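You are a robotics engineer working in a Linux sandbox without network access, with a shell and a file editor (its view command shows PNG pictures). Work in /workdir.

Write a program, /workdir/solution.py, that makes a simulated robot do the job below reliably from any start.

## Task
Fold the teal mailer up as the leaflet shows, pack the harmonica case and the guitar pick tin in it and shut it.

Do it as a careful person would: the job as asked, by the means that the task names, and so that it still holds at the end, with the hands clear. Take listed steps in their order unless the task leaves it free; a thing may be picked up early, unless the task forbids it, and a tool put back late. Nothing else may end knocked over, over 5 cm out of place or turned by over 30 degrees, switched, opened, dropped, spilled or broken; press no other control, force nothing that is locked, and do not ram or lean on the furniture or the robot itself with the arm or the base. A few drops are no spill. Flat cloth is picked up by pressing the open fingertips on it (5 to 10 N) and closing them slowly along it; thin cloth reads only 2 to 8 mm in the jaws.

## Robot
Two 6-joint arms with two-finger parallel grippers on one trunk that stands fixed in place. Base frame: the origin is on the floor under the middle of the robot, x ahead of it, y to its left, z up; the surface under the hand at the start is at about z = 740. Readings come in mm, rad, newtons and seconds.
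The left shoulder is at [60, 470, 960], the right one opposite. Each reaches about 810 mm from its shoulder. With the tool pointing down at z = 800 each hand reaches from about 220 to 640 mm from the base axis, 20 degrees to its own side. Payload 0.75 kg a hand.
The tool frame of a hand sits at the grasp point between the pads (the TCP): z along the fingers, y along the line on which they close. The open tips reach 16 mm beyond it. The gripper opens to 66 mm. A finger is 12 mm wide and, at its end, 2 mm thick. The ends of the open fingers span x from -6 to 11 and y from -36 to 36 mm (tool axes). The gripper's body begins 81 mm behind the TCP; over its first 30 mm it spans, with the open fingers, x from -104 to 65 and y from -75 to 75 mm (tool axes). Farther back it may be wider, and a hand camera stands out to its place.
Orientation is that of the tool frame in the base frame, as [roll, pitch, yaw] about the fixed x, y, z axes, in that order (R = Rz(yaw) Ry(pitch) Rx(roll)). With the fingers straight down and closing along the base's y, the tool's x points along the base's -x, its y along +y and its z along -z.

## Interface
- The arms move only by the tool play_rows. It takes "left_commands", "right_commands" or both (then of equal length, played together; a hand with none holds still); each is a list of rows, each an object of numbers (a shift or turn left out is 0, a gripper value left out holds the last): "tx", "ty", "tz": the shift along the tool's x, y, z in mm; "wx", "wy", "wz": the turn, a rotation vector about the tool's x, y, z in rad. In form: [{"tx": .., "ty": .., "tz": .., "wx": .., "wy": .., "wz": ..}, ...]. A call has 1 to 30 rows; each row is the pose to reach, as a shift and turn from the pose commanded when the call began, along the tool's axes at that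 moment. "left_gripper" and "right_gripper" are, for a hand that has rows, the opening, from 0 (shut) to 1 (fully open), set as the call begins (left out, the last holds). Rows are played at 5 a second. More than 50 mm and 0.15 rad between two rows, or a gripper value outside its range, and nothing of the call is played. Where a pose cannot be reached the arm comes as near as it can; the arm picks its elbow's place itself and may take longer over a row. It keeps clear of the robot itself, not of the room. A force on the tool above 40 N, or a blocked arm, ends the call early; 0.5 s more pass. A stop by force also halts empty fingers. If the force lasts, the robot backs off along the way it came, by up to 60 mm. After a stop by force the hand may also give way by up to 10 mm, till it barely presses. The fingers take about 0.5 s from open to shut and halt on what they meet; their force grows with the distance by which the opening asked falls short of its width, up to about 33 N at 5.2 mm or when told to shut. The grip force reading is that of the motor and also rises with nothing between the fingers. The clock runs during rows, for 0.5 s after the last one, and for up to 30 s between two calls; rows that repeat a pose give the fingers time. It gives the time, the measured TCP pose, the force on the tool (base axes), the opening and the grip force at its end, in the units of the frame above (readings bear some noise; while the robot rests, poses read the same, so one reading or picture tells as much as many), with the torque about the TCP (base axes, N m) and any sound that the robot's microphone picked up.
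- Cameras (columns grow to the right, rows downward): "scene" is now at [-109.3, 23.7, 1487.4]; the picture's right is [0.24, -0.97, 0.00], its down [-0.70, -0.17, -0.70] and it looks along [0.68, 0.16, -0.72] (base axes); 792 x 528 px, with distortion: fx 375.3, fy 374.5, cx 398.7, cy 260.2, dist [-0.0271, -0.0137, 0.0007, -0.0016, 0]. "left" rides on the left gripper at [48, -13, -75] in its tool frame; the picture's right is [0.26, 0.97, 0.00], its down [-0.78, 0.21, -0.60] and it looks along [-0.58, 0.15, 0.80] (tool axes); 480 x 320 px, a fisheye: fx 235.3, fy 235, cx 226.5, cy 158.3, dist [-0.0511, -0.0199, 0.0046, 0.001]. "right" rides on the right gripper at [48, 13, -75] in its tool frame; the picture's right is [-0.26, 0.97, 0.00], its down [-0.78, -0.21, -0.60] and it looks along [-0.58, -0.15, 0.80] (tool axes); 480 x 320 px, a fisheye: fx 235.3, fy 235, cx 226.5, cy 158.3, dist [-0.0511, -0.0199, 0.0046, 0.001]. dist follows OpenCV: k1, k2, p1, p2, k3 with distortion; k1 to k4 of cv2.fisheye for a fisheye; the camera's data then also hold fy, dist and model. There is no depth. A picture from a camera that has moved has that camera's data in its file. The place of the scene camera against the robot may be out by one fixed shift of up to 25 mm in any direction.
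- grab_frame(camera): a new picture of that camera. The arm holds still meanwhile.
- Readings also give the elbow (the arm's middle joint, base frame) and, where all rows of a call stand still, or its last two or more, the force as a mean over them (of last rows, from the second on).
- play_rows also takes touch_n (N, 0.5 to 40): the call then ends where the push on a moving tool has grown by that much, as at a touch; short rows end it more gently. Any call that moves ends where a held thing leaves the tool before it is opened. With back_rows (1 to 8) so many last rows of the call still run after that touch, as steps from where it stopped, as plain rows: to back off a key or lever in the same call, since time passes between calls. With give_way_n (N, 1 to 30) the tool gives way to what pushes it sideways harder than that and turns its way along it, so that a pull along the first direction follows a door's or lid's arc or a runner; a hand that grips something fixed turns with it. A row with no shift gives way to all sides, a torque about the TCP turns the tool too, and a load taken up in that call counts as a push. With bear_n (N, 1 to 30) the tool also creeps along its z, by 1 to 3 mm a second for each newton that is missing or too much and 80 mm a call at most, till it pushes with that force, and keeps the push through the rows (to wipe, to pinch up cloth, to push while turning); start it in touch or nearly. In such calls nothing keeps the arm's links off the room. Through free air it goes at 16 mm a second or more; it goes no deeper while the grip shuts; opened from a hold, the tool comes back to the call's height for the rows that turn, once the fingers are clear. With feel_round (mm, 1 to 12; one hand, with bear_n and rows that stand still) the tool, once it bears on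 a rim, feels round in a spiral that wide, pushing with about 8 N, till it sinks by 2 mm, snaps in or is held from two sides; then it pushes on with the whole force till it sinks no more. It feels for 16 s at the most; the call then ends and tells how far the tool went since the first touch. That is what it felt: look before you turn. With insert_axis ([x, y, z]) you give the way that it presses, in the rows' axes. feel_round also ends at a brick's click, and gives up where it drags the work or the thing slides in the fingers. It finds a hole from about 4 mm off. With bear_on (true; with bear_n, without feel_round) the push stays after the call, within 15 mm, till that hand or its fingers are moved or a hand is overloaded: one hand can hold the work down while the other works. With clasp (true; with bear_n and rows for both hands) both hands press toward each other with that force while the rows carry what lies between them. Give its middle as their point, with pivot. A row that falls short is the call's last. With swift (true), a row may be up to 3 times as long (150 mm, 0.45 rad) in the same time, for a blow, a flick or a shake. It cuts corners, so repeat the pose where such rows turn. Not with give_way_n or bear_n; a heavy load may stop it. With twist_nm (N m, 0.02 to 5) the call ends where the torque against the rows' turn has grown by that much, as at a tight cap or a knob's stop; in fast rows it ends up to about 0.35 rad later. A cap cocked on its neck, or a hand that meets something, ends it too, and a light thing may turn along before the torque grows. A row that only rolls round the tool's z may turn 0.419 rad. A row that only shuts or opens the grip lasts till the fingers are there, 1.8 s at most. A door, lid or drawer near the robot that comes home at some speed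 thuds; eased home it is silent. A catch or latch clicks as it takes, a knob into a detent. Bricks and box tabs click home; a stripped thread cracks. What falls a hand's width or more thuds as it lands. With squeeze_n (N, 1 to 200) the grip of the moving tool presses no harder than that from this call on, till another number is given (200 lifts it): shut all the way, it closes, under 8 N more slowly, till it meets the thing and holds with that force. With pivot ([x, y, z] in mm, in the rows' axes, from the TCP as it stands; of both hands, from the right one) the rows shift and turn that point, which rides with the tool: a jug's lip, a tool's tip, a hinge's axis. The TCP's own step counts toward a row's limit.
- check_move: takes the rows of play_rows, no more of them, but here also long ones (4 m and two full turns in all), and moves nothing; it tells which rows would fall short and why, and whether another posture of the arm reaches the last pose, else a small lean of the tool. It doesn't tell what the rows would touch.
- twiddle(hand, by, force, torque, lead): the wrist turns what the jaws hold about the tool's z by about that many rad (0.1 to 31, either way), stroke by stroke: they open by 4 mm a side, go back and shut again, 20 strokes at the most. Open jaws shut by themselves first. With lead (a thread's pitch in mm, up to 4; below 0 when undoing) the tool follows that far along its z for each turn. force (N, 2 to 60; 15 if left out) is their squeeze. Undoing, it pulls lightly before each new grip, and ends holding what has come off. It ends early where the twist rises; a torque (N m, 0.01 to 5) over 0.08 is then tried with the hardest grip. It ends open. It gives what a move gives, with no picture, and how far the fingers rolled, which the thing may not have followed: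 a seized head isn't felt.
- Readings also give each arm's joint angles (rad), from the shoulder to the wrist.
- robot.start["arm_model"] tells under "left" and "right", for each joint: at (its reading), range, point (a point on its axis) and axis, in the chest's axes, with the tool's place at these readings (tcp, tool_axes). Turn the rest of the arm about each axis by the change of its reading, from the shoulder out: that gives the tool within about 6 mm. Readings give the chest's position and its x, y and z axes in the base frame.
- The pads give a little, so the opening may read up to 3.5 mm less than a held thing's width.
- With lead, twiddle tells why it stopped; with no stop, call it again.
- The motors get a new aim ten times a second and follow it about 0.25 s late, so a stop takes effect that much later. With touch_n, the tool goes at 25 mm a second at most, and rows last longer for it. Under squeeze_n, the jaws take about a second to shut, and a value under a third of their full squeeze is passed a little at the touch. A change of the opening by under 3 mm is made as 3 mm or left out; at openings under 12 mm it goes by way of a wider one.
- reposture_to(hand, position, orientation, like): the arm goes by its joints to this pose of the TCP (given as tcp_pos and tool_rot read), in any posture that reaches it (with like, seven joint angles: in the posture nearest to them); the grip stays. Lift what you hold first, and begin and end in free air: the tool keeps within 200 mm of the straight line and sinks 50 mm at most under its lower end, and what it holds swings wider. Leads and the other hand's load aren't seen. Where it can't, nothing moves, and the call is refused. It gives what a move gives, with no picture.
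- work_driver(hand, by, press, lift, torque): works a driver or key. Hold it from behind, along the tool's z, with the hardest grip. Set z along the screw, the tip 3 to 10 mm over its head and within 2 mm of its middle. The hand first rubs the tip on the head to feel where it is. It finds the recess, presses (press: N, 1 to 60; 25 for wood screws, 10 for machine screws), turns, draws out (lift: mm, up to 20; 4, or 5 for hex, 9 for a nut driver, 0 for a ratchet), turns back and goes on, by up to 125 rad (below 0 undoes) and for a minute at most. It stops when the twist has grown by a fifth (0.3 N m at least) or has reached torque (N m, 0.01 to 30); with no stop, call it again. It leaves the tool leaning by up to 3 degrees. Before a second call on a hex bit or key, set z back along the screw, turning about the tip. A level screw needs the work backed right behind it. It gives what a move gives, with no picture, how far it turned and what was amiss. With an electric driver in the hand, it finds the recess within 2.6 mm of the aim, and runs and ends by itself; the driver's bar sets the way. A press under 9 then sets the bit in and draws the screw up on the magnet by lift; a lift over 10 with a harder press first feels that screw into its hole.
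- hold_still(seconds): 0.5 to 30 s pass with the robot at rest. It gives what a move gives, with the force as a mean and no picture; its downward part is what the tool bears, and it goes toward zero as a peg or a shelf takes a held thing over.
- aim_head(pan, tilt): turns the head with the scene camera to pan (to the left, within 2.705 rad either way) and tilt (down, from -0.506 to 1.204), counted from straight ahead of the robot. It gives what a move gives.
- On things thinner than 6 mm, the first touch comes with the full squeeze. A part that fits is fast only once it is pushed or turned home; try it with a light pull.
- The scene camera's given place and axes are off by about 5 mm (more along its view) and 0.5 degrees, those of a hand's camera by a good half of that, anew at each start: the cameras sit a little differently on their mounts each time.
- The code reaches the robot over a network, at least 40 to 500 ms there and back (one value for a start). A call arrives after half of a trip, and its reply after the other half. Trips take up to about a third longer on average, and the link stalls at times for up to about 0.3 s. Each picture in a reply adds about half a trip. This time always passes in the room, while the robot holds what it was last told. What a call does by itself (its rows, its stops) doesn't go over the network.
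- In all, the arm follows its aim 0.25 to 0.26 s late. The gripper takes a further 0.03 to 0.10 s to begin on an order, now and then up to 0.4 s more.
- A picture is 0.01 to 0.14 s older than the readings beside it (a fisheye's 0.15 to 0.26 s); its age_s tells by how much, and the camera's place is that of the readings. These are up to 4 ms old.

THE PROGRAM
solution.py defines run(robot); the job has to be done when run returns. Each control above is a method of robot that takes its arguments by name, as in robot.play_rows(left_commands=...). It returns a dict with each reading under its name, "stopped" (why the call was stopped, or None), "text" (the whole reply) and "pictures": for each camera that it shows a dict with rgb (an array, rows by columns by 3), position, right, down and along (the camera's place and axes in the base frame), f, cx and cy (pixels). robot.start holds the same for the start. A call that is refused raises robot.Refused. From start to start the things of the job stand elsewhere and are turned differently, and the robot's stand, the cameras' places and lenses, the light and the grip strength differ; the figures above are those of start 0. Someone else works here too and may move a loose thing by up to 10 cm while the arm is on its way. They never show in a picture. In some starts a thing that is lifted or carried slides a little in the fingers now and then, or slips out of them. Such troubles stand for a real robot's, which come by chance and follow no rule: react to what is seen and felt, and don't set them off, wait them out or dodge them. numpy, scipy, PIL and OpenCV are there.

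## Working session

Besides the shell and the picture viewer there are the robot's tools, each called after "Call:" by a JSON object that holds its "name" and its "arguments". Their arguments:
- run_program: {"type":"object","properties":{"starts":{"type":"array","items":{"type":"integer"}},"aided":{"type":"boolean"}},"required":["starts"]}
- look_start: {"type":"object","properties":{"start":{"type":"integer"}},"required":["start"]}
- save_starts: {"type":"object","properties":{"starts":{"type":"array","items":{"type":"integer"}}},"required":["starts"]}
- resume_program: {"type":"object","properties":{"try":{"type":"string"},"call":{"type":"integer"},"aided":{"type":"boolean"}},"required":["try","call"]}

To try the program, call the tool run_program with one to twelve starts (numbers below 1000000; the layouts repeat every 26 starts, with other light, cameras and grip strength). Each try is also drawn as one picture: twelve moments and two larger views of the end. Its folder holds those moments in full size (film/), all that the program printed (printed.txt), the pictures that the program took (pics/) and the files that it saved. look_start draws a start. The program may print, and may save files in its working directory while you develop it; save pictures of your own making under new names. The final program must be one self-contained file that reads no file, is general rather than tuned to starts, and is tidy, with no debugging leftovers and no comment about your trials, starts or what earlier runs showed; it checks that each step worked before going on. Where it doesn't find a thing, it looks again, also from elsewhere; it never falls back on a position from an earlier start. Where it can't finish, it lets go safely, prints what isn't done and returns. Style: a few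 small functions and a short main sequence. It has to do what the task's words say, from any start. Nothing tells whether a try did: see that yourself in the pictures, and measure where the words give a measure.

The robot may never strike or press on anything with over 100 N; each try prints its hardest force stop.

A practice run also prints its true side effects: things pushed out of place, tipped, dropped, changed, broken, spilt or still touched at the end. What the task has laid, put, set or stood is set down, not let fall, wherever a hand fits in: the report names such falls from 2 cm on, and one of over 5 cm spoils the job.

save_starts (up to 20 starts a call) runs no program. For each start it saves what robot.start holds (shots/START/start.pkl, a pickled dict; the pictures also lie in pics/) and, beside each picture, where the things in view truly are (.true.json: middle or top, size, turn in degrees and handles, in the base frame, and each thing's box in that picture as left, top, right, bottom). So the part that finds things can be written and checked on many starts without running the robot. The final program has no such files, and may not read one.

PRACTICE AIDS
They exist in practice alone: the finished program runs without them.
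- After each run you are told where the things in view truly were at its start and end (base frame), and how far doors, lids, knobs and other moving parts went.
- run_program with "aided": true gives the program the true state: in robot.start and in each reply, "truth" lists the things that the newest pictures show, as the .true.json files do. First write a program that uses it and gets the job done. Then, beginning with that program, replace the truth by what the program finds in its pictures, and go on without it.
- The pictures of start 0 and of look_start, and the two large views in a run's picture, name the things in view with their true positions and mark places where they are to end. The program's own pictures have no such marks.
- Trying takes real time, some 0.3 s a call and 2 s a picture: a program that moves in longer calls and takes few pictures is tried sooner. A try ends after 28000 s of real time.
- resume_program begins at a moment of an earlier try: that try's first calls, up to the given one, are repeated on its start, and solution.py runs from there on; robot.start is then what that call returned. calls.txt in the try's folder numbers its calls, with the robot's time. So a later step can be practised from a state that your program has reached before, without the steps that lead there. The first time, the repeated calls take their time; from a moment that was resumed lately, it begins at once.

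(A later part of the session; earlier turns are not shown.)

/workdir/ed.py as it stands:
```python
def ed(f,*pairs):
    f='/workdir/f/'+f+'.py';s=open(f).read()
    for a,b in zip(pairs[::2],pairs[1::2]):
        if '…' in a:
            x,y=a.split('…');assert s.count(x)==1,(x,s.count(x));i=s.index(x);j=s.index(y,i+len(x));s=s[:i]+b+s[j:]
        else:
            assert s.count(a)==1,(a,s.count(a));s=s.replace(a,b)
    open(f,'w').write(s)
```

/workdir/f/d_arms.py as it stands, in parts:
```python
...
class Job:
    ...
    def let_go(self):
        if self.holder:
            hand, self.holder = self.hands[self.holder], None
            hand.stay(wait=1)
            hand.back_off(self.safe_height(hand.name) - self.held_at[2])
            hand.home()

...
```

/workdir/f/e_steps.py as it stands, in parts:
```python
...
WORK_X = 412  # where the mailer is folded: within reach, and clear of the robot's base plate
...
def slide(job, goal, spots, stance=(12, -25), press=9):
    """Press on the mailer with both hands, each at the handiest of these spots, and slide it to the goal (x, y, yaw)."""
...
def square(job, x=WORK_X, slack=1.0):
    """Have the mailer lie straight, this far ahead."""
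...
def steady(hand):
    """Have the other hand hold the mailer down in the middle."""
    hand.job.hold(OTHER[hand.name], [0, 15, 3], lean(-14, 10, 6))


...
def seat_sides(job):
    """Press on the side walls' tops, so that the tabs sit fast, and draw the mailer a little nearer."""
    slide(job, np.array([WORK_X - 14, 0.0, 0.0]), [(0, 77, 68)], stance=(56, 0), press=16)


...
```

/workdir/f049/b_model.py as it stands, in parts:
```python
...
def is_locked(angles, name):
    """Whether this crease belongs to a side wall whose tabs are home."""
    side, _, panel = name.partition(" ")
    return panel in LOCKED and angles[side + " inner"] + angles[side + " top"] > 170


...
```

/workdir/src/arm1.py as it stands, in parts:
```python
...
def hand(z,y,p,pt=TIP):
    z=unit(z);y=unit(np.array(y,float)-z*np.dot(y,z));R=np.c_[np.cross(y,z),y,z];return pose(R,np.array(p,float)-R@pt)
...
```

```bash
cd /workdir && python3 reach.py 'raise_lid(left)' "{'lid':-40,'flap':57}";python3 reach.py 'raise_lid(left)' "{'lid':62,'flap':57}"; python3 reach.py 'press_lid(left)' "{'lid':75,'flap':97}"
```

```text
345 ..... ..... ..... ..... ..... 
355 ..... ..... ..... ..... ..... 
365 ..... ..... ..... ..... ..... 
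375 ..... ..... ..... ..... ..... 
385 ..... ..... ..... ..... ..... 
395 ..... ..... ..... ..... ..... 
405 ..... ..... ..... ..... ..... 
415 ..... ..... ..... ..... ..... 
425 ..... ..... ..... ..... ..... 
435 ..... ..... ..... ..... ..... 

345 ....p ....p ....p ....p ....p 
355 ..... ..... ..... ..... ..... 
365 ..... ..... ..... ..... ..... 
375 ..... ..... ..... ..... ..... 
385 ..... ..... ..... ..... ..... 
395 ..... ..... ..... ..... ..... 
405 .M... ..... ..... ..... ..... 
415 ..... ..... ..... ..... ..... 
425 ..... ..... ..... ..... ..... 
435 ..M.. ..M.. ..... ..... ..... 
M=drive_flap:12 cmd M=drive_flap:12 the left 
345 ..... ..... ..... ..... ..... 
355 ..... ..... ..... ..... ..... 
365 ..... ..... ..... ..... ..... 
375 ..... ..... ..... ..... ..... 
385 ..... ..... ..... ..... ..... 
395 ..... ..... ..... ..... ..... 
405 ..... ..... ..... ..... ..... 
415 ..... ..... ..... ..... ..... 
425 ..... ..... ..... ..... ..... 
435 ..... ..... ..... ..... ..... 
```

```bash
cd /workdir && python3 - <<'E'
from ed import ed
ed('e_steps','PLATE_X = 185','PACK_X = 398\nPLATE_X = 185',
'''        slide(job, np.array([x, 0.0, 0.0]), [(0, 125, 3), *flat_ears])
''','''        if is_locked(job.angles, "left inner"):
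            seat_sides(job)
        else:
            slide(job, np.array([x, 0.0, 0.0]), [(0, 125, 3), *flat_ears])
''','np.array([WORK_X - 14, 0.0, 0.0])','np.array([PACK_X, 0.0, 0.0])',
'''def fold_flap(hand):
''','''def fold_flap(hand):
    square(hand.job, PACK_X, slack=1.7)
''','''    steady(hand)
    R, back, lid''','''    square(hand.job, PACK_X, slack=1.7)
    steady(hand)
    R, back, lid''','''    hand.job.let_go()
    if look_inside''','''    hand.job.let_go()
    square(hand.job, PACK_X, slack=1.7)
    if look_inside''','''    if not -15 <= lid <= 28:
''','''    if lid < -15:
        square(job, PACK_X, slack=1.5)
    if not -15 <= lid <= 28:
''')
E
./build "TRACE=('shut',);MISHAPS=4\n@wrap(Job,'__init__')\ndef _(old,job,robot): old(job,robot);job.lid_bend=[72,76,80][int(robot.start['right_tcp_pos'][0]*10)%3]" && python3 dry2.py 10 11 | grep -v margin
```

```text
The mailer is packed and shut.
== start 10 471 calls 5136 rows
   hands rail-d405: flick:17(24)
   l table: get_under:10(5) raise_wall:13(4) raise_wall:15(2) fold_ear:18(4) fold_ear:19(4) fold_ear:21(3) fold_ear:23(5) fold_ear:24(5) fold_ear:25(6)
   l jump: get_under:8(-0.32) fold_sides:13(-0.34) fold_sides:32(-0.34)
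   hands f+-rail: bend:14(25) bend:17(25)
   hands f--rail: bend:14(20) bend:17(21) raise_side:22(28)
   r table: fold_ear:17(1) fold_ear:18(0.69) fold_ear:19(0.69) fold_ear:21(-0.67) fold_ear:23(4) fold_ear:24(4) fold_ear:25(5) fold_ear:32(6) fold_ear:33(6) get_under:10(5)
   hands rail-f-: raise_side:22(28)
   r jump: fold_sides:13(-0.34) fold_sides:32(-0.34)
   hands rail-rail: fold_sides:16(26) fold_sides:22(26) fold_sides:23(26) fold_sides:29(26) fold_sides:30(27)
The mailer is packed and shut.
== start 11 449 calls 4955 rows
   l table: get_under:10(5) raise_wall:13(4) raise_wall:15(2) fold_ear:18(4) fold_ear:19(4) fold_ear:21(3) fold_ear:23(5) fold_ear:24(5) fold_ear:25(6)
   l jump: get_under:8(-0.33) fold_sides:13(-0.35) fold_sides:32(-0.35)
   hands f+-rail: bend:14(25) bend:17(25)
   hands f--rail: bend:14(20) bend:17(21) raise_side:22(28)
   r table: fold_ear:17(1) fold_ear:18(0.7) fold_ear:19(0.7) fold_ear:21(-0.65) fold_ear:23(4) fold_ear:24(4) fold_ear:25(5) fold_ear:32(6) fold_ear:33(6) get_under:10(5)
   hands rail-f-: raise_side:22(28)
   r jump: fold_sides:13(-0.35) fold_sides:32(-0.35)
   hands rail-rail: fold_sides:16(26) fold_sides:22(26) fold_sides:23(26) fold_sides:29(26) fold_sides:30(27)
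```

Call:
{"name": "run_program", "arguments": {"starts": [10,11,12,14,15,18,19,23], "aided": true}}

```text
start 10: the program ran to its end; ended at 1014 s after 793 calls; force stops 0; side effects: none; picture: runs/050_start10/film.png
truly, at the start (base frame, mm): teal mailer middle [285.0, -74.0, 741.0], turned -64.0 degrees; harmonica case middle [410.0, 313.0, 751.0], turned 60.0 degrees; teal mailer inside top [289.0, -72.0, 743.0], turned -64.0 degrees; guitar pick tin middle [310.0, -355.0, 749.0], turned -140.0 degrees; teal mailer left back ear middle [313.0, 62.0, 741.0], turned to 0.0 degrees (shut 90.0, open 0.0); teal mailer left lid wing middle [394.0, 93.0, 741.0], turned to 0.0 degrees (shut 90.0, open 0.0); teal mailer back wall middle [363.0, -35.0, 741.0], turned to -0.0 degrees (shut 90.0, open 0.0); teal mailer lid middle [439.0, 3.0, 741.0], turned to -0.0 degrees (shut 90.0, open 0.0); teal mailer left outer wall middle [231.0, 35.0, 741.0], turned to -0.0 degrees (shut 90.0, open 0.0); teal mailer right inner wall middle [371.0, -246.0, 741.0], turned to 0.0 degrees (shut 90.0, open 0.0); teal mailer left wall top middle [215.0, 67.0, 741.0], turned to -0.0 degrees (shut 90.0, open 0.0); teal mailer right wall top middle [355.0, -214.0, 741.0], turned to 0.0 degrees (shut 90.0, open 0.0); teal mailer right outer wall middle [339.0, -182.0, 741.0], turned to -0.0 degrees (shut 90.0, open 0.0); teal mailer left inner wall middle [200.0, 98.0, 741.0], turned to 0.0 degrees (shut 90.0, open 0.0); teal mailer tuck flap middle [511.0, 39.0, 741.0], turned to -0.0 degrees (shut 90.0, open 0.0); teal mailer right back ear middle [410.0, -133.0, 741.0], turned to 0.0 degrees (shut 90.0, open 0.0)
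truly, at the end (base frame, mm): teal mailer right wall top middle [376.0, -99.0, 806.0], turned to 93.2 degrees (shut 90.0, open 0.0); teal mailer right outer wall middle [376.0, -103.0, 774.0], turned to 89.6 degrees (shut 90.0, open 0.0); teal mailer left wall top middle [386.0, 71.0, 806.0], turned to 92.9 degrees (shut 90.0, open 0.0); teal mailer right lid wing middle [378.0, -92.0, 780.0], turned to 89.1 degrees (shut 90.0, open 0.0); teal mailer right inner wall middle [377.0, -96.0, 774.0], turned to 86.2 degrees (shut 90.0, open 0.0); teal mailer left outer wall middle [386.0, 74.0, 774.0], turned to 89.6 degrees (shut 90.0, open 0.0); teal mailer left inner wall middle [386.0, 67.0, 774.0], turned to 86.4 degrees (shut 90.0, open 0.0); teal mailer lid middle [382.0, -14.0, 804.0], turned to 91.5 degrees (shut 90.0, open 0.0); teal mailer front wall middle [327.0, -11.0, 774.0], turned to 89.3 degrees (shut 90.0, open 0.0); teal mailer back wall middle [435.0, -17.0, 774.0], turned to 91.0 degrees (shut 90.0, open 0.0); blue shorts middle [526.0, 570.0, 766.0], its own corners (two of the hem, then the upper outer ends) [[450.0, 599.0, 741.0], [626.0, 603.0, 741.0], [515.0, 565.0, 761.0], [506.0, 595.0, 768.0]], the middle of its top edge [455.0, 611.0, 764.0], 21% lying open; linen napkin middle [594.0, -549.0, 757.0], its own corners [[616.0, -535.0, 741.0], [630.0, -633.0, 743.0], [651.0, -628.0, 761.0], [609.0, -416.0, 741.0]], 28% lying open
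truly, parts that move: teal mailer left back ear turns from 90 (shut) to 0 (open) degrees: 0 at the start, -77.5 to 172 on the way, 89.5 at the end; teal mailer left lid wing turns from 90 (shut) to 0 (open) degrees: 0 at the start, -1.5 to 116.1 on the way, 89.1 at the end; teal mailer back wall turns from 90 (shut) to 0 (open) degrees: -0 at the start, -0 to 160.9 on the way, 91 at the end; teal mailer lid turns from 90 (shut) to 0 (open) degrees: -0 at the start, -83.7 to 91.5 on the way, 91.5 at the end; teal mailer left outer wall turns from 90 (shut) to 0 (open) degrees: -0 at the start, -0 to 90.6 on the way, 89.6 at the end; teal mailer right inner wall turns from 90 (shut) to 0 (open) degrees: 0 at the start, 0 to 107.5 on the way, 86.2 at the end; teal mailer left wall top turns from 90 (shut) to 0 (open) degrees: -0 at the start, -5.7 to 98.9 on the way, 92.9 at the end; teal mailer right wall top turns from 90 (shut) to 0 (open) degrees: 0 at the start, -6 to 98.9 on the way, 93.2 at the end
pack the harmonica case: stopped in row 9 (left hand): the held thing left the tool; the commanded pose is now the measured one
shut the lid: the lid stands at 83 degrees
shut the lid: the lid stands at 83 degrees
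shut the lid: the lid stands at 83 degrees
Not done: shut the lid

start 11: the program ran to its end; ended at 1063 s after 772 calls; force stops 0; side effects: none; picture: runs/050_start11/film.png
truly, at the start (base frame, mm): teal mailer middle [410.0, 76.0, 741.0], turned -53.0 degrees; harmonica case middle [408.0, 436.0, 751.0], turned 106.0 degrees; teal mailer inside top [413.0, 78.0, 743.0], turned -53.0 degrees; guitar pick tin middle [374.0, -218.0, 749.0], turned -98.0 degrees; teal mailer right front ear middle [407.0, -62.0, 741.0], turned to -0.0 degrees (shut 90.0, open 0.0); teal mailer front wall middle [341.0, 24.0, 741.0], turned to 0.0 degrees (shut 90.0, open 0.0); teal mailer right outer wall middle [483.0, -21.0, 741.0], turned to -0.0 degrees (shut 90.0, open 0.0); teal mailer right wall top middle [504.0, -50.0, 741.0], turned to 0.0 degrees (shut 90.0, open 0.0); teal mailer right inner wall middle [525.0, -78.0, 741.0], turned to 0.0 degrees (shut 90.0, open 0.0); teal mailer left front ear middle [277.0, 112.0, 741.0], turned to -0.0 degrees (shut 90.0, open 0.0); teal mailer left back ear middle [413.0, 214.0, 741.0], turned to 0.0 degrees (shut 90.0, open 0.0); teal mailer right back ear middle [544.0, 40.0, 741.0], turned to 0.0 degrees (shut 90.0, open 0.0); teal mailer left lid wing middle [487.0, 260.0, 741.0], turned to 0.0 degrees (shut 90.0, open 0.0); teal mailer left wall top middle [316.0, 202.0, 741.0], turned to 0.0 degrees (shut 90.0, open 0.0); teal mailer back wall middle [480.0, 128.0, 741.0], turned to -0.0 degrees (shut 90.0, open 0.0); teal mailer left inner wall middle [295.0, 230.0, 741.0], turned to 0.0 degrees (shut 90.0, open 0.0)
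truly, at the end (base frame, mm): teal mailer right wall top middle [387.0, -94.0, 806.0], turned to 93.8 degrees (shut 90.0, open 0.0); teal mailer right outer wall middle [387.0, -97.0, 774.0], turned to 89.6 degrees (shut 90.0, open 0.0); teal mailer left wall top middle [384.0, 76.0, 806.0], turned to 93.6 degrees (shut 90.0, open 0.0); teal mailer right lid wing middle [388.0, -86.0, 780.0], turned to 89.1 degrees (shut 90.0, open 0.0); teal mailer right inner wall middle [387.0, -90.0, 774.0], turned to 85.6 degrees (shut 90.0, open 0.0); teal mailer left outer wall middle [384.0, 80.0, 774.0], turned to 89.6 degrees (shut 90.0, open 0.0); teal mailer left inner wall middle [384.0, 73.0, 774.0], turned to 85.7 degrees (shut 90.0, open 0.0); teal mailer lid middle [386.0, -9.0, 804.0], turned to 91.5 degrees (shut 90.0, open 0.0); teal mailer front wall middle [331.0, -10.0, 774.0], turned to 89.3 degrees (shut 90.0, open 0.0); teal mailer back wall middle [439.0, -8.0, 774.0], turned to 91.0 degrees (shut 90.0, open 0.0); linen napkin middle [673.0, -415.0, 757.0], its own corners [[694.0, -399.0, 741.0], [716.0, -496.0, 743.0], [737.0, -489.0, 761.0], [678.0, -281.0, 741.0]], 28% lying open; mailer leaflet middle [771.0, 219.0, 873.0], turned -82.0 degrees
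truly, parts that move: teal mailer right front ear turns from 90 (shut) to 0 (open) degrees: -0 at the start, -54.4 to 172 on the way, 89.5 at the end; teal mailer front wall turns from 90 (shut) to 0 (open) degrees: 0 at the start, 0 to 153.9 on the way, 89.3 at the end; teal mailer right outer wall turns from 90 (shut) to 0 (open) degrees: -0 at the start, -0 to 90.6 on the way, 89.6 at the end; teal mailer right wall top turns from 90 (shut) to 0 (open) degrees: 0 at the start, -4.5 to 99 on the way, 93.8 at the end; teal mailer right inner wall turns from 90 (shut) to 0 (open) degrees: 0 at the start, -1 to 108.8 on the way, 85.6 at the end; teal mailer left front ear turns from 90 (shut) to 0 (open) degrees: -0 at the start, -54.4 to 172 on the way, 89.5 at the end; teal mailer left back ear turns from 90 (shut) to 0 (open) degrees: 0 at the start, -77.2 to 172 on the way, 89.5 at the end; teal mailer right back ear turns from 90 (shut) to 0 (open) degrees: 0 at the start, -77.2 to 172 on the way, 89.5 at the end
shut the lid: the lid stands at 83 degrees
shut the lid: the lid stands at 83 degrees
shut the lid: the lid stands at 83 degrees
Not done: shut the lid

start 12: the program ran to its end; ended at 995 s after 749 calls; force stops 0; side effects: none; picture: runs/050_start12/film.png
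truly, at the start (base frame, mm): teal mailer middle [326.0, -19.0, 741.0], turned -69.0 degrees; harmonica case middle [279.0, 373.0, 751.0], turned -6.0 degrees; teal mailer inside top [330.0, -18.0, 743.0], turned -69.0 degrees; guitar pick tin middle [421.0, -290.0, 749.0], turned 99.0 degrees; teal mailer left wall top middle [271.0, 128.0, 741.0], turned to 0.0 degrees (shut 90.0, open 0.0); teal mailer left back ear middle [367.0, 113.0, 741.0], turned to 0.0 degrees (shut 90.0, open 0.0); teal mailer left inner wall middle [258.0, 161.0, 741.0], turned to 0.0 degrees (shut 90.0, open 0.0); teal mailer left outer wall middle [283.0, 94.0, 741.0], turned to -0.0 degrees (shut 90.0, open 0.0); teal mailer front wall middle [246.0, -49.0, 741.0], turned to 0.0 degrees (shut 90.0, open 0.0); teal mailer left lid wing middle [451.0, 136.0, 741.0], turned to 0.0 degrees (shut 90.0, open 0.0); teal mailer right front ear middle [285.0, -151.0, 741.0], turned to -0.0 degrees (shut 90.0, open 0.0); teal mailer left front ear middle [208.0, 53.0, 741.0], turned to -0.0 degrees (shut 90.0, open 0.0); teal mailer right outer wall middle [369.0, -132.0, 741.0], turned to -0.0 degrees (shut 90.0, open 0.0); teal mailer back wall middle [407.0, 12.0, 741.0], turned to -0.0 degrees (shut 90.0, open 0.0); teal mailer right wall top middle [382.0, -166.0, 741.0], turned to 0.0 degrees (shut 90.0, open 0.0); teal mailer lid middle [487.0, 42.0, 741.0], turned to -0.0 degrees (shut 90.0, open 0.0)
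truly, at the end (base frame, mm): teal mailer right wall top middle [383.0, -92.0, 806.0], turned to 93.6 degrees (shut 90.0, open 0.0); teal mailer left wall top middle [394.0, 78.0, 806.0], turned to 93.7 degrees (shut 90.0, open 0.0); teal mailer right outer wall middle [383.0, -95.0, 774.0], turned to 89.6 degrees (shut 90.0, open 0.0); teal mailer right lid wing middle [385.0, -84.0, 780.0], turned to 89.1 degrees (shut 90.0, open 0.0); teal mailer right inner wall middle [383.0, -88.0, 774.0], turned to 85.8 degrees (shut 90.0, open 0.0); teal mailer left outer wall middle [395.0, 81.0, 774.0], turned to 89.6 degrees (shut 90.0, open 0.0); teal mailer left inner wall middle [394.0, 74.0, 774.0], turned to 85.7 degrees (shut 90.0, open 0.0); teal mailer lid middle [389.0, -7.0, 804.0], turned to 91.5 degrees (shut 90.0, open 0.0); teal mailer front wall middle [335.0, -4.0, 774.0], turned to 89.4 degrees (shut 90.0, open 0.0); teal mailer back wall middle [442.0, -11.0, 774.0], turned to 91.0 degrees (shut 90.0, open 0.0); linen napkin middle [693.0, -433.0, 757.0], its own corners [[713.0, -416.0, 741.0], [741.0, -511.0, 743.0], [761.0, -503.0, 761.0], [690.0, -299.0, 741.0]], 28% lying open
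truly, parts that move: teal mailer left wall top turns from 90 (shut) to 0 (open) degrees: 0 at the start, -4 to 98.7 on the way, 93.7 at the end; teal mailer left back ear turns from 90 (shut) to 0 (open) degrees: 0 at the start, -77.6 to 172 on the way, 89.5 at the end; teal mailer left inner wall turns from 90 (shut) to 0 (open) degrees: 0 at the start, 0 to 109.1 on the way, 85.7 at the end; teal mailer left outer wall turns from 90 (shut) to 0 (open) degrees: -0 at the start, -0 to 90.5 on the way, 89.6 at the end; teal mailer front wall turns from 90 (shut) to 0 (open) degrees: 0 at the start, 0 to 152.4 on the way, 89.4 at the end; teal mailer left lid wing turns from 90 (shut) to 0 (open) degrees: 0 at the start, -1.5 to 118.6 on the way, 89.1 at the end; teal mailer right front ear turns from 90 (shut) to 0 (open) degrees: -0 at the start, -49 to 172 on the way, 89.5 at the end; teal mailer left front ear turns from 90 (shut) to 0 (open) degrees: -0 at the start, -49 to 172 on the way, 89.9 at the end
shut the lid: the lid stands at 84 degrees
shut the lid: the lid stands at 83 degrees
shut the lid: the lid stands at 84 degrees
Not done: shut the lid

start 14: the program ran to its end; ended at 1168 s after 753 calls; force stops 0; side effects: none; picture: runs/050_start14/film.png
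truly, at the start (base frame, mm): teal mailer middle [356.0, 27.0, 741.0], turned -72.0 degrees; harmonica case middle [397.0, 344.0, 751.0], turned 177.0 degrees; teal mailer inside top [359.0, 28.0, 743.0], turned -72.0 degrees; guitar pick tin middle [372.0, -333.0, 749.0], turned 8.0 degrees; teal mailer left inner wall middle [295.0, 209.0, 741.0], turned to 0.0 degrees (shut 90.0, open 0.0); teal mailer left wall top middle [306.0, 176.0, 741.0], turned to 0.0 degrees (shut 90.0, open 0.0); teal mailer left back ear middle [402.0, 157.0, 741.0], turned to 0.0 degrees (shut 90.0, open 0.0); teal mailer right front ear middle [309.0, -103.0, 741.0], turned to -0.0 degrees (shut 90.0, open 0.0); teal mailer left outer wall middle [317.0, 142.0, 741.0], turned to -0.0 degrees (shut 90.0, open 0.0); teal mailer right outer wall middle [394.0, -88.0, 741.0], turned to -0.0 degrees (shut 90.0, open 0.0); teal mailer right wall top middle [405.0, -122.0, 741.0], turned to 0.0 degrees (shut 90.0, open 0.0); teal mailer right inner wall middle [416.0, -155.0, 741.0], turned to 0.0 degrees (shut 90.0, open 0.0); teal mailer left lid wing middle [486.0, 177.0, 741.0], turned to 0.0 degrees (shut 90.0, open 0.0); teal mailer front wall middle [274.0, 0.0, 741.0], turned to 0.0 degrees (shut 90.0, open 0.0); teal mailer right back ear middle [471.0, -49.0, 741.0], turned to 0.0 degrees (shut 90.0, open 0.0); teal mailer left front ear middle [240.0, 103.0, 741.0], turned to -0.0 degrees (shut 90.0, open 0.0)
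truly, at the end (base frame, mm): teal mailer right wall top middle [383.0, -100.0, 806.0], turned to 92.3 degrees (shut 90.0, open 0.0); teal mailer right outer wall middle [383.0, -104.0, 774.0], turned to 89.6 degrees (shut 90.0, open 0.0); teal mailer right inner wall middle [383.0, -96.0, 774.0], turned to 87.1 degrees (shut 90.0, open 0.0); teal mailer left wall top middle [384.0, 70.0, 806.0], turned to 92.2 degrees (shut 90.0, open 0.0); teal mailer left outer wall middle [384.0, 73.0, 774.0], turned to 89.6 degrees (shut 90.0, open 0.0); teal mailer left inner wall middle [384.0, 66.0, 774.0], turned to 87.2 degrees (shut 90.0, open 0.0); teal mailer lid middle [384.0, -15.0, 804.0], turned to 91.5 degrees (shut 90.0, open 0.0); teal mailer front wall middle [329.0, -15.0, 774.0], turned to 89.3 degrees (shut 90.0, open 0.0); linen napkin middle [570.0, -567.0, 757.0], its own corners [[594.0, -556.0, 741.0], [597.0, -655.0, 743.0], [618.0, -653.0, 761.0], [602.0, -437.0, 741.0]], 28% lying open
truly, parts that move: teal mailer left inner wall turns from 90 (shut) to 0 (open) degrees: 0 at the start, 0 to 109.2 on the way, 87.2 at the end; teal mailer left wall top turns from 90 (shut) to 0 (open) degrees: 0 at the start, -5.9 to 93.2 on the way, 92.2 at the end; teal mailer left back ear turns from 90 (shut) to 0 (open) degrees: 0 at the start, -77.8 to 172 on the way, 89.5 at the end; teal mailer right front ear turns from 90 (shut) to 0 (open) degrees: -0 at the start, -58.4 to 172 on the way, 89.5 at the end; teal mailer left outer wall turns from 90 (shut) to 0 (open) degrees: -0 at the start, -0 to 90.6 on the way, 89.6 at the end; teal mailer right outer wall turns from 90 (shut) to 0 (open) degrees: -0 at the start, -0 to 90.6 on the way, 89.6 at the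 end; teal mailer right wall top turns from 90 (shut) to 0 (open) degrees: 0 at the start, -7.4 to 93.4 on the way, 92.3 at the end; teal mailer right inner wall turns from 90 (shut) to 0 (open) degrees: 0 at the start, 0 to 110.5 on the way, 87.1 at the end
shut the lid: the lid stands at 84 degrees
shut the lid: the lid stands at 84 degrees
shut the lid: the lid stands at 84 degrees
Not done: shut the lid

start 15: the program ran to its end; ended at 1031 s after 765 calls; force stops 0; side effects: none; picture: runs/050_start15/film.png
truly, at the start (base frame, mm): teal mailer middle [433.0, 105.0, 741.0], turned -53.0 degrees; harmonica case middle [389.0, 384.0, 751.0], turned -47.0 degrees; teal mailer inside top [436.0, 107.0, 743.0], turned -53.0 degrees; guitar pick tin middle [487.0, -266.0, 749.0], turned -118.0 degrees; teal mailer left back ear middle [435.0, 243.0, 741.0], turned to 0.0 degrees (shut 90.0, open 0.0); teal mailer left outer wall middle [360.0, 201.0, 741.0], turned to -0.0 degrees (shut 90.0, open 0.0); teal mailer left wall top middle [338.0, 229.0, 741.0], turned to 0.0 degrees (shut 90.0, open 0.0); teal mailer left lid wing middle [509.0, 289.0, 741.0], turned to 0.0 degrees (shut 90.0, open 0.0); teal mailer left inner wall middle [317.0, 258.0, 741.0], turned to 0.0 degrees (shut 90.0, open 0.0); teal mailer back wall middle [502.0, 157.0, 741.0], turned to -0.0 degrees (shut 90.0, open 0.0); teal mailer lid middle [570.0, 208.0, 741.0], turned to -0.0 degrees (shut 90.0, open 0.0); teal mailer left front ear middle [300.0, 140.0, 741.0], turned to -0.0 degrees (shut 90.0, open 0.0); teal mailer front wall middle [365.0, 52.0, 741.0], turned to 0.0 degrees (shut 90.0, open 0.0); teal mailer tuck flap middle [634.0, 257.0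, 741.0], turned to -0.0 degrees (shut 90.0, open 0.0); teal mailer right back ear middle [567.0, 69.0, 741.0], turned to 0.0 degrees (shut 90.0, open 0.0); teal mailer right front ear middle [431.0, -34.0, 741.0], turned to -0.0 degrees (shut 90.0, open 0.0)
truly, at the end (base frame, mm): teal mailer right wall top middle [377.0, -92.0, 806.0], turned to 93.3 degrees (shut 90.0, open 0.0); teal mailer left wall top middle [380.0, 78.0, 806.0], turned to 93.7 degrees (shut 90.0, open 0.0); teal mailer right outer wall middle [377.0, -96.0, 774.0], turned to 89.6 degrees (shut 90.0, open 0.0); teal mailer right lid wing middle [379.0, -85.0, 780.0], turned to 89.1 degrees (shut 90.0, open 0.0); teal mailer right inner wall middle [377.0, -88.0, 774.0], turned to 86.1 degrees (shut 90.0, open 0.0); teal mailer left outer wall middle [380.0, 81.0, 774.0], turned to 89.6 degrees (shut 90.0, open 0.0); teal mailer left inner wall middle [380.0, 74.0, 774.0], turned to 85.6 degrees (shut 90.0, open 0.0); teal mailer lid middle [379.0, -7.0, 804.0], turned to 91.5 degrees (shut 90.0, open 0.0); teal mailer front wall middle [324.0, -6.0, 774.0], turned to 89.4 degrees (shut 90.0, open 0.0); teal mailer back wall middle [432.0, -8.0, 774.0], turned to 91.0 degrees (shut 90.0, open 0.0)
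truly, parts that move: teal mailer left back ear turns from 90 (shut) to 0 (open) degrees: 0 at the start, -77.2 to 172 on the way, 89.5 at the end; teal mailer left outer wall turns from 90 (shut) to 0 (open) degrees: -0 at the start, -0 to 90.6 on the way, 89.6 at the end; teal mailer left wall top turns from 90 (shut) to 0 (open) degrees: 0 at the start, -6 to 99 on the way, 93.7 at the end; teal mailer left lid wing turns from 90 (shut) to 0 (open) degrees: 0 at the start, -1.5 to 121.2 on the way, 89.1 at the end; teal mailer left inner wall turns from 90 (shut) to 0 (open) degrees: 0 at the start, 0 to 109.9 on the way, 85.6 at the end; teal mailer back wall turns from 90 (shut) to 0 (open) degrees: -0 at the start, -0 to 160.8 on the way, 91 at the end; teal mailer lid turns from 90 (shut) to 0 (open) degrees: -0 at the start, -84 to 91.5 on the way, 91.5 at the end; teal mailer left front ear turns from 90 (shut) to 0 (open) degrees: -0 at the start, -53.8 to 172 on the way, 89.5 at the end
shut the lid: the lid stands at 84 degrees
shut the lid: the lid stands at 84 degrees
shut the lid: the lid stands at 83 degrees
Not done: shut the lid

start 18: the program ran to its end; ended at 1006 s after 749 calls; force stops 0; side effects: none; picture: runs/050_start18/film.png
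truly, at the start (base frame, mm): teal mailer middle [309.0, 73.0, 741.0], turned -78.0 degrees; harmonica case middle [332.0, 385.0, 751.0], turned -158.0 degrees; teal mailer inside top [313.0, 74.0, 743.0], turned -78.0 degrees; guitar pick tin middle [333.0, -287.0, 749.0], turned -79.0 degrees; teal mailer left back ear middle [371.0, 197.0, 741.0], turned to 0.0 degrees (shut 90.0, open 0.0); teal mailer left lid wing middle [457.0, 207.0, 741.0], turned to 0.0 degrees (shut 90.0, open 0.0); teal mailer left wall top middle [278.0, 227.0, 741.0], turned to 0.0 degrees (shut 90.0, open 0.0); teal mailer left outer wall middle [285.0, 192.0, 741.0], turned to -0.0 degrees (shut 90.0, open 0.0); teal mailer left inner wall middle [271.0, 262.0, 741.0], turned to 0.0 degrees (shut 90.0, open 0.0); teal mailer right inner wall middle [348.0, -115.0, 741.0], turned to 0.0 degrees (shut 90.0, open 0.0); teal mailer right wall top middle [341.0, -80.0, 741.0], turned to 0.0 degrees (shut 90.0, open 0.0); teal mailer right outer wall middle [334.0, -45.0, 741.0], turned to -0.0 degrees (shut 90.0, open 0.0); teal mailer back wall middle [394.0, 91.0, 741.0], turned to -0.0 degrees (shut 90.0, open 0.0); teal mailer lid middle [477.0, 108.0, 741.0], turned to -0.0 degrees (shut 90.0, open 0.0); teal mailer right front ear middle [248.0, -50.0, 741.0], turned to -0.0 degrees (shut 90.0, open 0.0); teal mailer right back ear middle [415.0, -16.0, 741.0], turned to 0.0 degrees (shut 90.0, open 0.0)
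truly, at the end (base frame, mm): teal mailer right wall top middle [385.0, -87.0, 806.0], turned to 93.0 degrees (shut 90.0, open 0.0); teal mailer left wall top middle [383.0, 83.0, 806.0], turned to 93.7 degrees (shut 90.0, open 0.0); teal mailer right outer wall middle [385.0, -91.0, 774.0], turned to 89.6 degrees (shut 90.0, open 0.0); teal mailer left outer wall middle [383.0, 86.0, 774.0], turned to 89.6 degrees (shut 90.0, open 0.0); teal mailer right inner wall middle [385.0, -83.0, 774.0], turned to 86.4 degrees (shut 90.0, open 0.0); teal mailer left inner wall middle [383.0, 79.0, 774.0], turned to 85.7 degrees (shut 90.0, open 0.0); teal mailer lid middle [384.0, -2.0, 804.0], turned to 91.5 degrees (shut 90.0, open 0.0); teal mailer front wall middle [330.0, -3.0, 774.0], turned to 89.3 degrees (shut 90.0, open 0.0); linen napkin middle [539.0, -521.0, 757.0], its own corners [[562.0, -509.0, 741.0], [567.0, -608.0, 743.0], [588.0, -605.0, 761.0], [567.0, -390.0, 741.0]], 28% lying open; mailer leaflet middle [726.0, -69.0, 873.0], turned -94.0 degrees
truly, parts that move: teal mailer left back ear turns from 90 (shut) to 0 (open) degrees: 0 at the start, -77.8 to 172 on the way, 89.5 at the end; teal mailer left lid wing turns from 90 (shut) to 0 (open) degrees: 0 at the start, -1.5 to 125.5 on the way, 89.1 at the end; teal mailer left wall top turns from 90 (shut) to 0 (open) degrees: 0 at the start, -5.7 to 98.3 on the way, 93.7 at the end; teal mailer left outer wall turns from 90 (shut) to 0 (open) degrees: -0 at the start, -0 to 90.7 on the way, 89.6 at the end; teal mailer left inner wall turns from 90 (shut) to 0 (open) degrees: 0 at the start, 0 to 109.8 on the way, 85.7 at the end; teal mailer right inner wall turns from 90 (shut) to 0 (open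) degrees: 0 at the start, 0 to 109.8 on the way, 86.4 at the end; teal mailer right wall top turns from 90 (shut) to 0 (open) degrees: 0 at the start, -6.2 to 98.9 on the way, 93 at the end; teal mailer right outer wall turns from 90 (shut) to 0 (open) degrees: -0 at the start, -0 to 90.5 on the way, 89.6 at the end
shut the lid: the lid stands at 84 degrees
shut the lid: the lid stands at 83 degrees
shut the lid: the lid stands at 83 degrees
Not done: shut the lid

start 19: the program ran to its end; ended at 979 s after 749 calls; force stops 0; side effects: none; picture: runs/050_start19/film.png
truly, at the start (base frame, mm): teal mailer middle [330.0, -45.0, 741.0], turned -83.0 degrees; harmonica case middle [429.0, 337.0, 751.0], turned -94.0 degrees; teal mailer inside top [334.0, -45.0, 743.0], turned -83.0 degrees; guitar pick tin middle [336.0, -341.0, 749.0], turned -38.0 degrees; teal mailer left back ear middle [401.0, 73.0, 741.0], turned to 0.0 degrees (shut 90.0, open 0.0); teal mailer left inner wall middle [306.0, 145.0, 741.0], turned to 0.0 degrees (shut 90.0, open 0.0); teal mailer left wall top middle [310.0, 110.0, 741.0], turned to 0.0 degrees (shut 90.0, open 0.0); teal mailer left outer wall middle [315.0, 75.0, 741.0], turned to -0.0 degrees (shut 90.0, open 0.0); teal mailer left lid wing middle [487.0, 76.0, 741.0], turned to 0.0 degrees (shut 90.0, open 0.0); teal mailer left front ear middle [232.0, 52.0, 741.0], turned to -0.0 degrees (shut 90.0, open 0.0); teal mailer back wall middle [416.0, -35.0, 741.0], turned to -0.0 degrees (shut 90.0, open 0.0); teal mailer lid middle [500.0, -24.0, 741.0], turned to -0.0 degrees (shut 90.0, open 0.0); teal mailer right wall top middle [349.0, -201.0, 741.0], turned to 0.0 degrees (shut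 90.0, open 0.0); teal mailer right inner wall middle [353.0, -236.0, 741.0], turned to 0.0 degrees (shut 90.0, open 0.0); teal mailer right outer wall middle [345.0, -165.0, 741.0], turned to -0.0 degrees (shut 90.0, open 0.0); teal mailer right back ear middle [428.0, -143.0, 741.0], turned to 0.0 degrees (shut 90.0, open 0.0)
truly, at the end (base frame, mm): teal mailer right wall top middle [380.0, -86.0, 806.0], turned to 93.9 degrees (shut 90.0, open 0.0); teal mailer left wall top middle [392.0, 84.0, 806.0], turned to 93.8 degrees (shut 90.0, open 0.0); teal mailer right outer wall middle [380.0, -90.0, 774.0], turned to 89.6 degrees (shut 90.0, open 0.0); teal mailer left outer wall middle [392.0, 87.0, 774.0], turned to 89.6 degrees (shut 90.0, open 0.0); teal mailer right lid wing middle [382.0, -79.0, 780.0], turned to 89.1 degrees (shut 90.0, open 0.0); teal mailer right inner wall middle [381.0, -83.0, 774.0], turned to 85.5 degrees (shut 90.0, open 0.0); teal mailer left inner wall middle [391.0, 80.0, 774.0], turned to 85.6 degrees (shut 90.0, open 0.0); teal mailer left lid wing middle [393.0, 76.0, 780.0], turned to 89.1 degrees (shut 90.0, open 0.0); teal mailer lid middle [386.0, -1.0, 804.0], turned to 91.5 degrees (shut 90.0, open 0.0); teal mailer front wall middle [332.0, 2.0, 774.0], turned to 89.3 degrees (shut 90.0, open 0.0); teal mailer back wall middle [439.0, -5.0, 774.0], turned to 91.0 degrees (shut 90.0, open 0.0); blue shorts middle [636.0, 541.0, 766.0], its own corners (two of the hem, then the upper outer ends) [[563.0, 578.0, 741.0], [740.0, 564.0, 741.0], [625.0, 538.0, 761.0], [619.0, 568.0, 768.0]], the middle of its top edge [570.0, 590.0, 765.0], 21% lying open; linen napkin middle [589.0, -578.0, 757.0], its own corners [[613.0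, -567.0, 741.0], [617.0, -666.0, 743.0], [638.0, -663.0, 761.0], [618.0, -448.0, 741.0]], 28% lying open
truly, parts that move: teal mailer left back ear turns from 90 (shut) to 0 (open) degrees: 0 at the start, -76.7 to 172 on the way, 89.5 at the end; teal mailer left inner wall turns from 90 (shut) to 0 (open) degrees: 0 at the start, 0 to 108.7 on the way, 85.6 at the end; teal mailer left wall top turns from 90 (shut) to 0 (open) degrees: 0 at the start, -6.1 to 98.9 on the way, 93.8 at the end; teal mailer left outer wall turns from 90 (shut) to 0 (open) degrees: -0 at the start, -0 to 90.5 on the way, 89.6 at the end; teal mailer left lid wing turns from 90 (shut) to 0 (open) degrees: 0 at the start, -1.4 to 121.7 on the way, 89.1 at the end; teal mailer left front ear turns from 90 (shut) to 0 (open) degrees: -0 at the start, -49.2 to 172 on the way, 89.5 at the end; teal mailer back wall turns from 90 (shut) to 0 (open) degrees: -0 at the start, -0 to 160.7 on the way, 91 at the end; teal mailer lid turns from 90 (shut) to 0 (open) degrees: -0 at the start, -84 to 91.5 on the way, 91.5 at the end
shut the lid: the lid stands at 83 degrees
shut the lid: the lid stands at 83 degrees
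shut the lid: the lid stands at 83 degrees
Not done: shut the lid

start 23: the program ran to its end; ended at 1076 s after 807 calls; force stops 0; side effects: none; picture: runs/050_start23/film.png
truly, at the start (base frame, mm): teal mailer middle [329.0, 123.0, 741.0], turned -112.0 degrees; harmonica case middle [229.0, 370.0, 751.0], turned 137.0 degrees; teal mailer inside top [333.0, 121.0, 743.0], turned -112.0 degrees; guitar pick tin middle [391.0, -229.0, 749.0], turned -105.0 degrees; teal mailer right back ear middle [367.0, -10.0, 741.0], turned to 0.0 degrees (shut 90.0, open 0.0); teal mailer right outer wall middle [284.0, 11.0, 741.0], turned to -0.0 degrees (shut 90.0, open 0.0); teal mailer right wall top middle [270.0, -23.0, 741.0], turned to 0.0 degrees (shut 90.0, open 0.0); teal mailer left inner wall middle [401.0, 301.0, 741.0], turned to 0.0 degrees (shut 90.0, open 0.0); teal mailer right inner wall middle [257.0, -55.0, 741.0], turned to 0.0 degrees (shut 90.0, open 0.0); teal mailer right lid wing middle [450.0, -35.0, 741.0], turned to 0.0 degrees (shut 90.0, open 0.0); teal mailer back wall middle [409.0, 90.0, 741.0], turned to -0.0 degrees (shut 90.0, open 0.0); teal mailer left wall top middle [388.0, 268.0, 741.0], turned to 0.0 degrees (shut 90.0, open 0.0); teal mailer left outer wall middle [374.0, 235.0, 741.0], turned to -0.0 degrees (shut 90.0, open 0.0); teal mailer right front ear middle [209.0, 54.0, 741.0], turned to -0.0 degrees (shut 90.0, open 0.0); teal mailer lid middle [488.0, 58.0, 741.0], turned to -0.0 degrees (shut 90.0, open 0.0); teal mailer left back ear middle [449.0, 192.0, 741.0], turned to 0.0 degrees (shut 90.0, open 0.0)
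truly, at the end (base frame, mm): teal mailer right wall top middle [377.0, -92.0, 806.0], turned to 93.7 degrees (shut 90.0, open 0.0); teal mailer left wall top middle [376.0, 78.0, 806.0], turned to 93.2 degrees (shut 90.0, open 0.0); teal mailer right outer wall middle [377.0, -96.0, 774.0], turned to 89.6 degrees (shut 90.0, open 0.0); teal mailer right lid wing middle [379.0, -85.0, 780.0], turned to 89.1 degrees (shut 90.0, open 0.0); teal mailer right inner wall middle [377.0, -89.0, 774.0], turned to 85.7 degrees (shut 90.0, open 0.0); teal mailer left outer wall middle [376.0, 81.0, 774.0], turned to 89.6 degrees (shut 90.0, open 0.0); teal mailer left inner wall middle [376.0, 74.0, 774.0], turned to 86.2 degrees (shut 90.0, open 0.0); teal mailer lid middle [377.0, -7.0, 804.0], turned to 91.5 degrees (shut 90.0, open 0.0); teal mailer front wall middle [322.0, -8.0, 774.0], turned to 89.4 degrees (shut 90.0, open 0.0); teal mailer back wall middle [430.0, -7.0, 774.0], turned to 91.0 degrees (shut 90.0, open 0.0); mailer leaflet middle [733.0, 200.0, 873.0], turned -77.0 degrees; linen napkin middle [708.0, -391.0, 757.0], its own corners [[727.0, -373.0, 741.0], [762.0, -465.0, 743.0], [782.0, -456.0, 761.0], [695.0, -258.0, 741.0]], 28% lying open
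truly, parts that move: teal mailer right back ear turns from 90 (shut) to 0 (open) degrees: 0 at the start, -78.1 to 172 on the way, 89.5 at the end; teal mailer right outer wall turns from 90 (shut) to 0 (open) degrees: -0 at the start, -0 to 90.6 on the way, 89.6 at the end; teal mailer right wall top turns from 90 (shut) to 0 (open) degrees: 0 at the start, 0 to 94.9 on the way, 93.7 at the end; teal mailer left inner wall turns from 90 (shut) to 0 (open) degrees: 0 at the start, 0 to 108.9 on the way, 86.2 at the end; teal mailer right inner wall turns from 90 (shut) to 0 (open) degrees: 0 at the start, -9.7 to 108.2 on the way, 85.7 at the end; teal mailer right lid wing turns from 90 (shut) to 0 (open) degrees: 0 at the start, 0 to 112.1 on the way, 89.1 at the end; teal mailer back wall turns from 90 (shut) to 0 (open) degrees: -0 at the start, -0 to 161.1 on the way, 91 at the end; teal mailer left wall top turns from 90 (shut) to 0 (open) degrees: 0 at the start, -5.6 to 94.3 on the way, 93.2 at the end
shut the lid: the lid stands at 83 degrees
shut the lid: the lid stands at 83 degrees
shut the lid: the lid stands at 83 degrees
Not done: shut the lid
```

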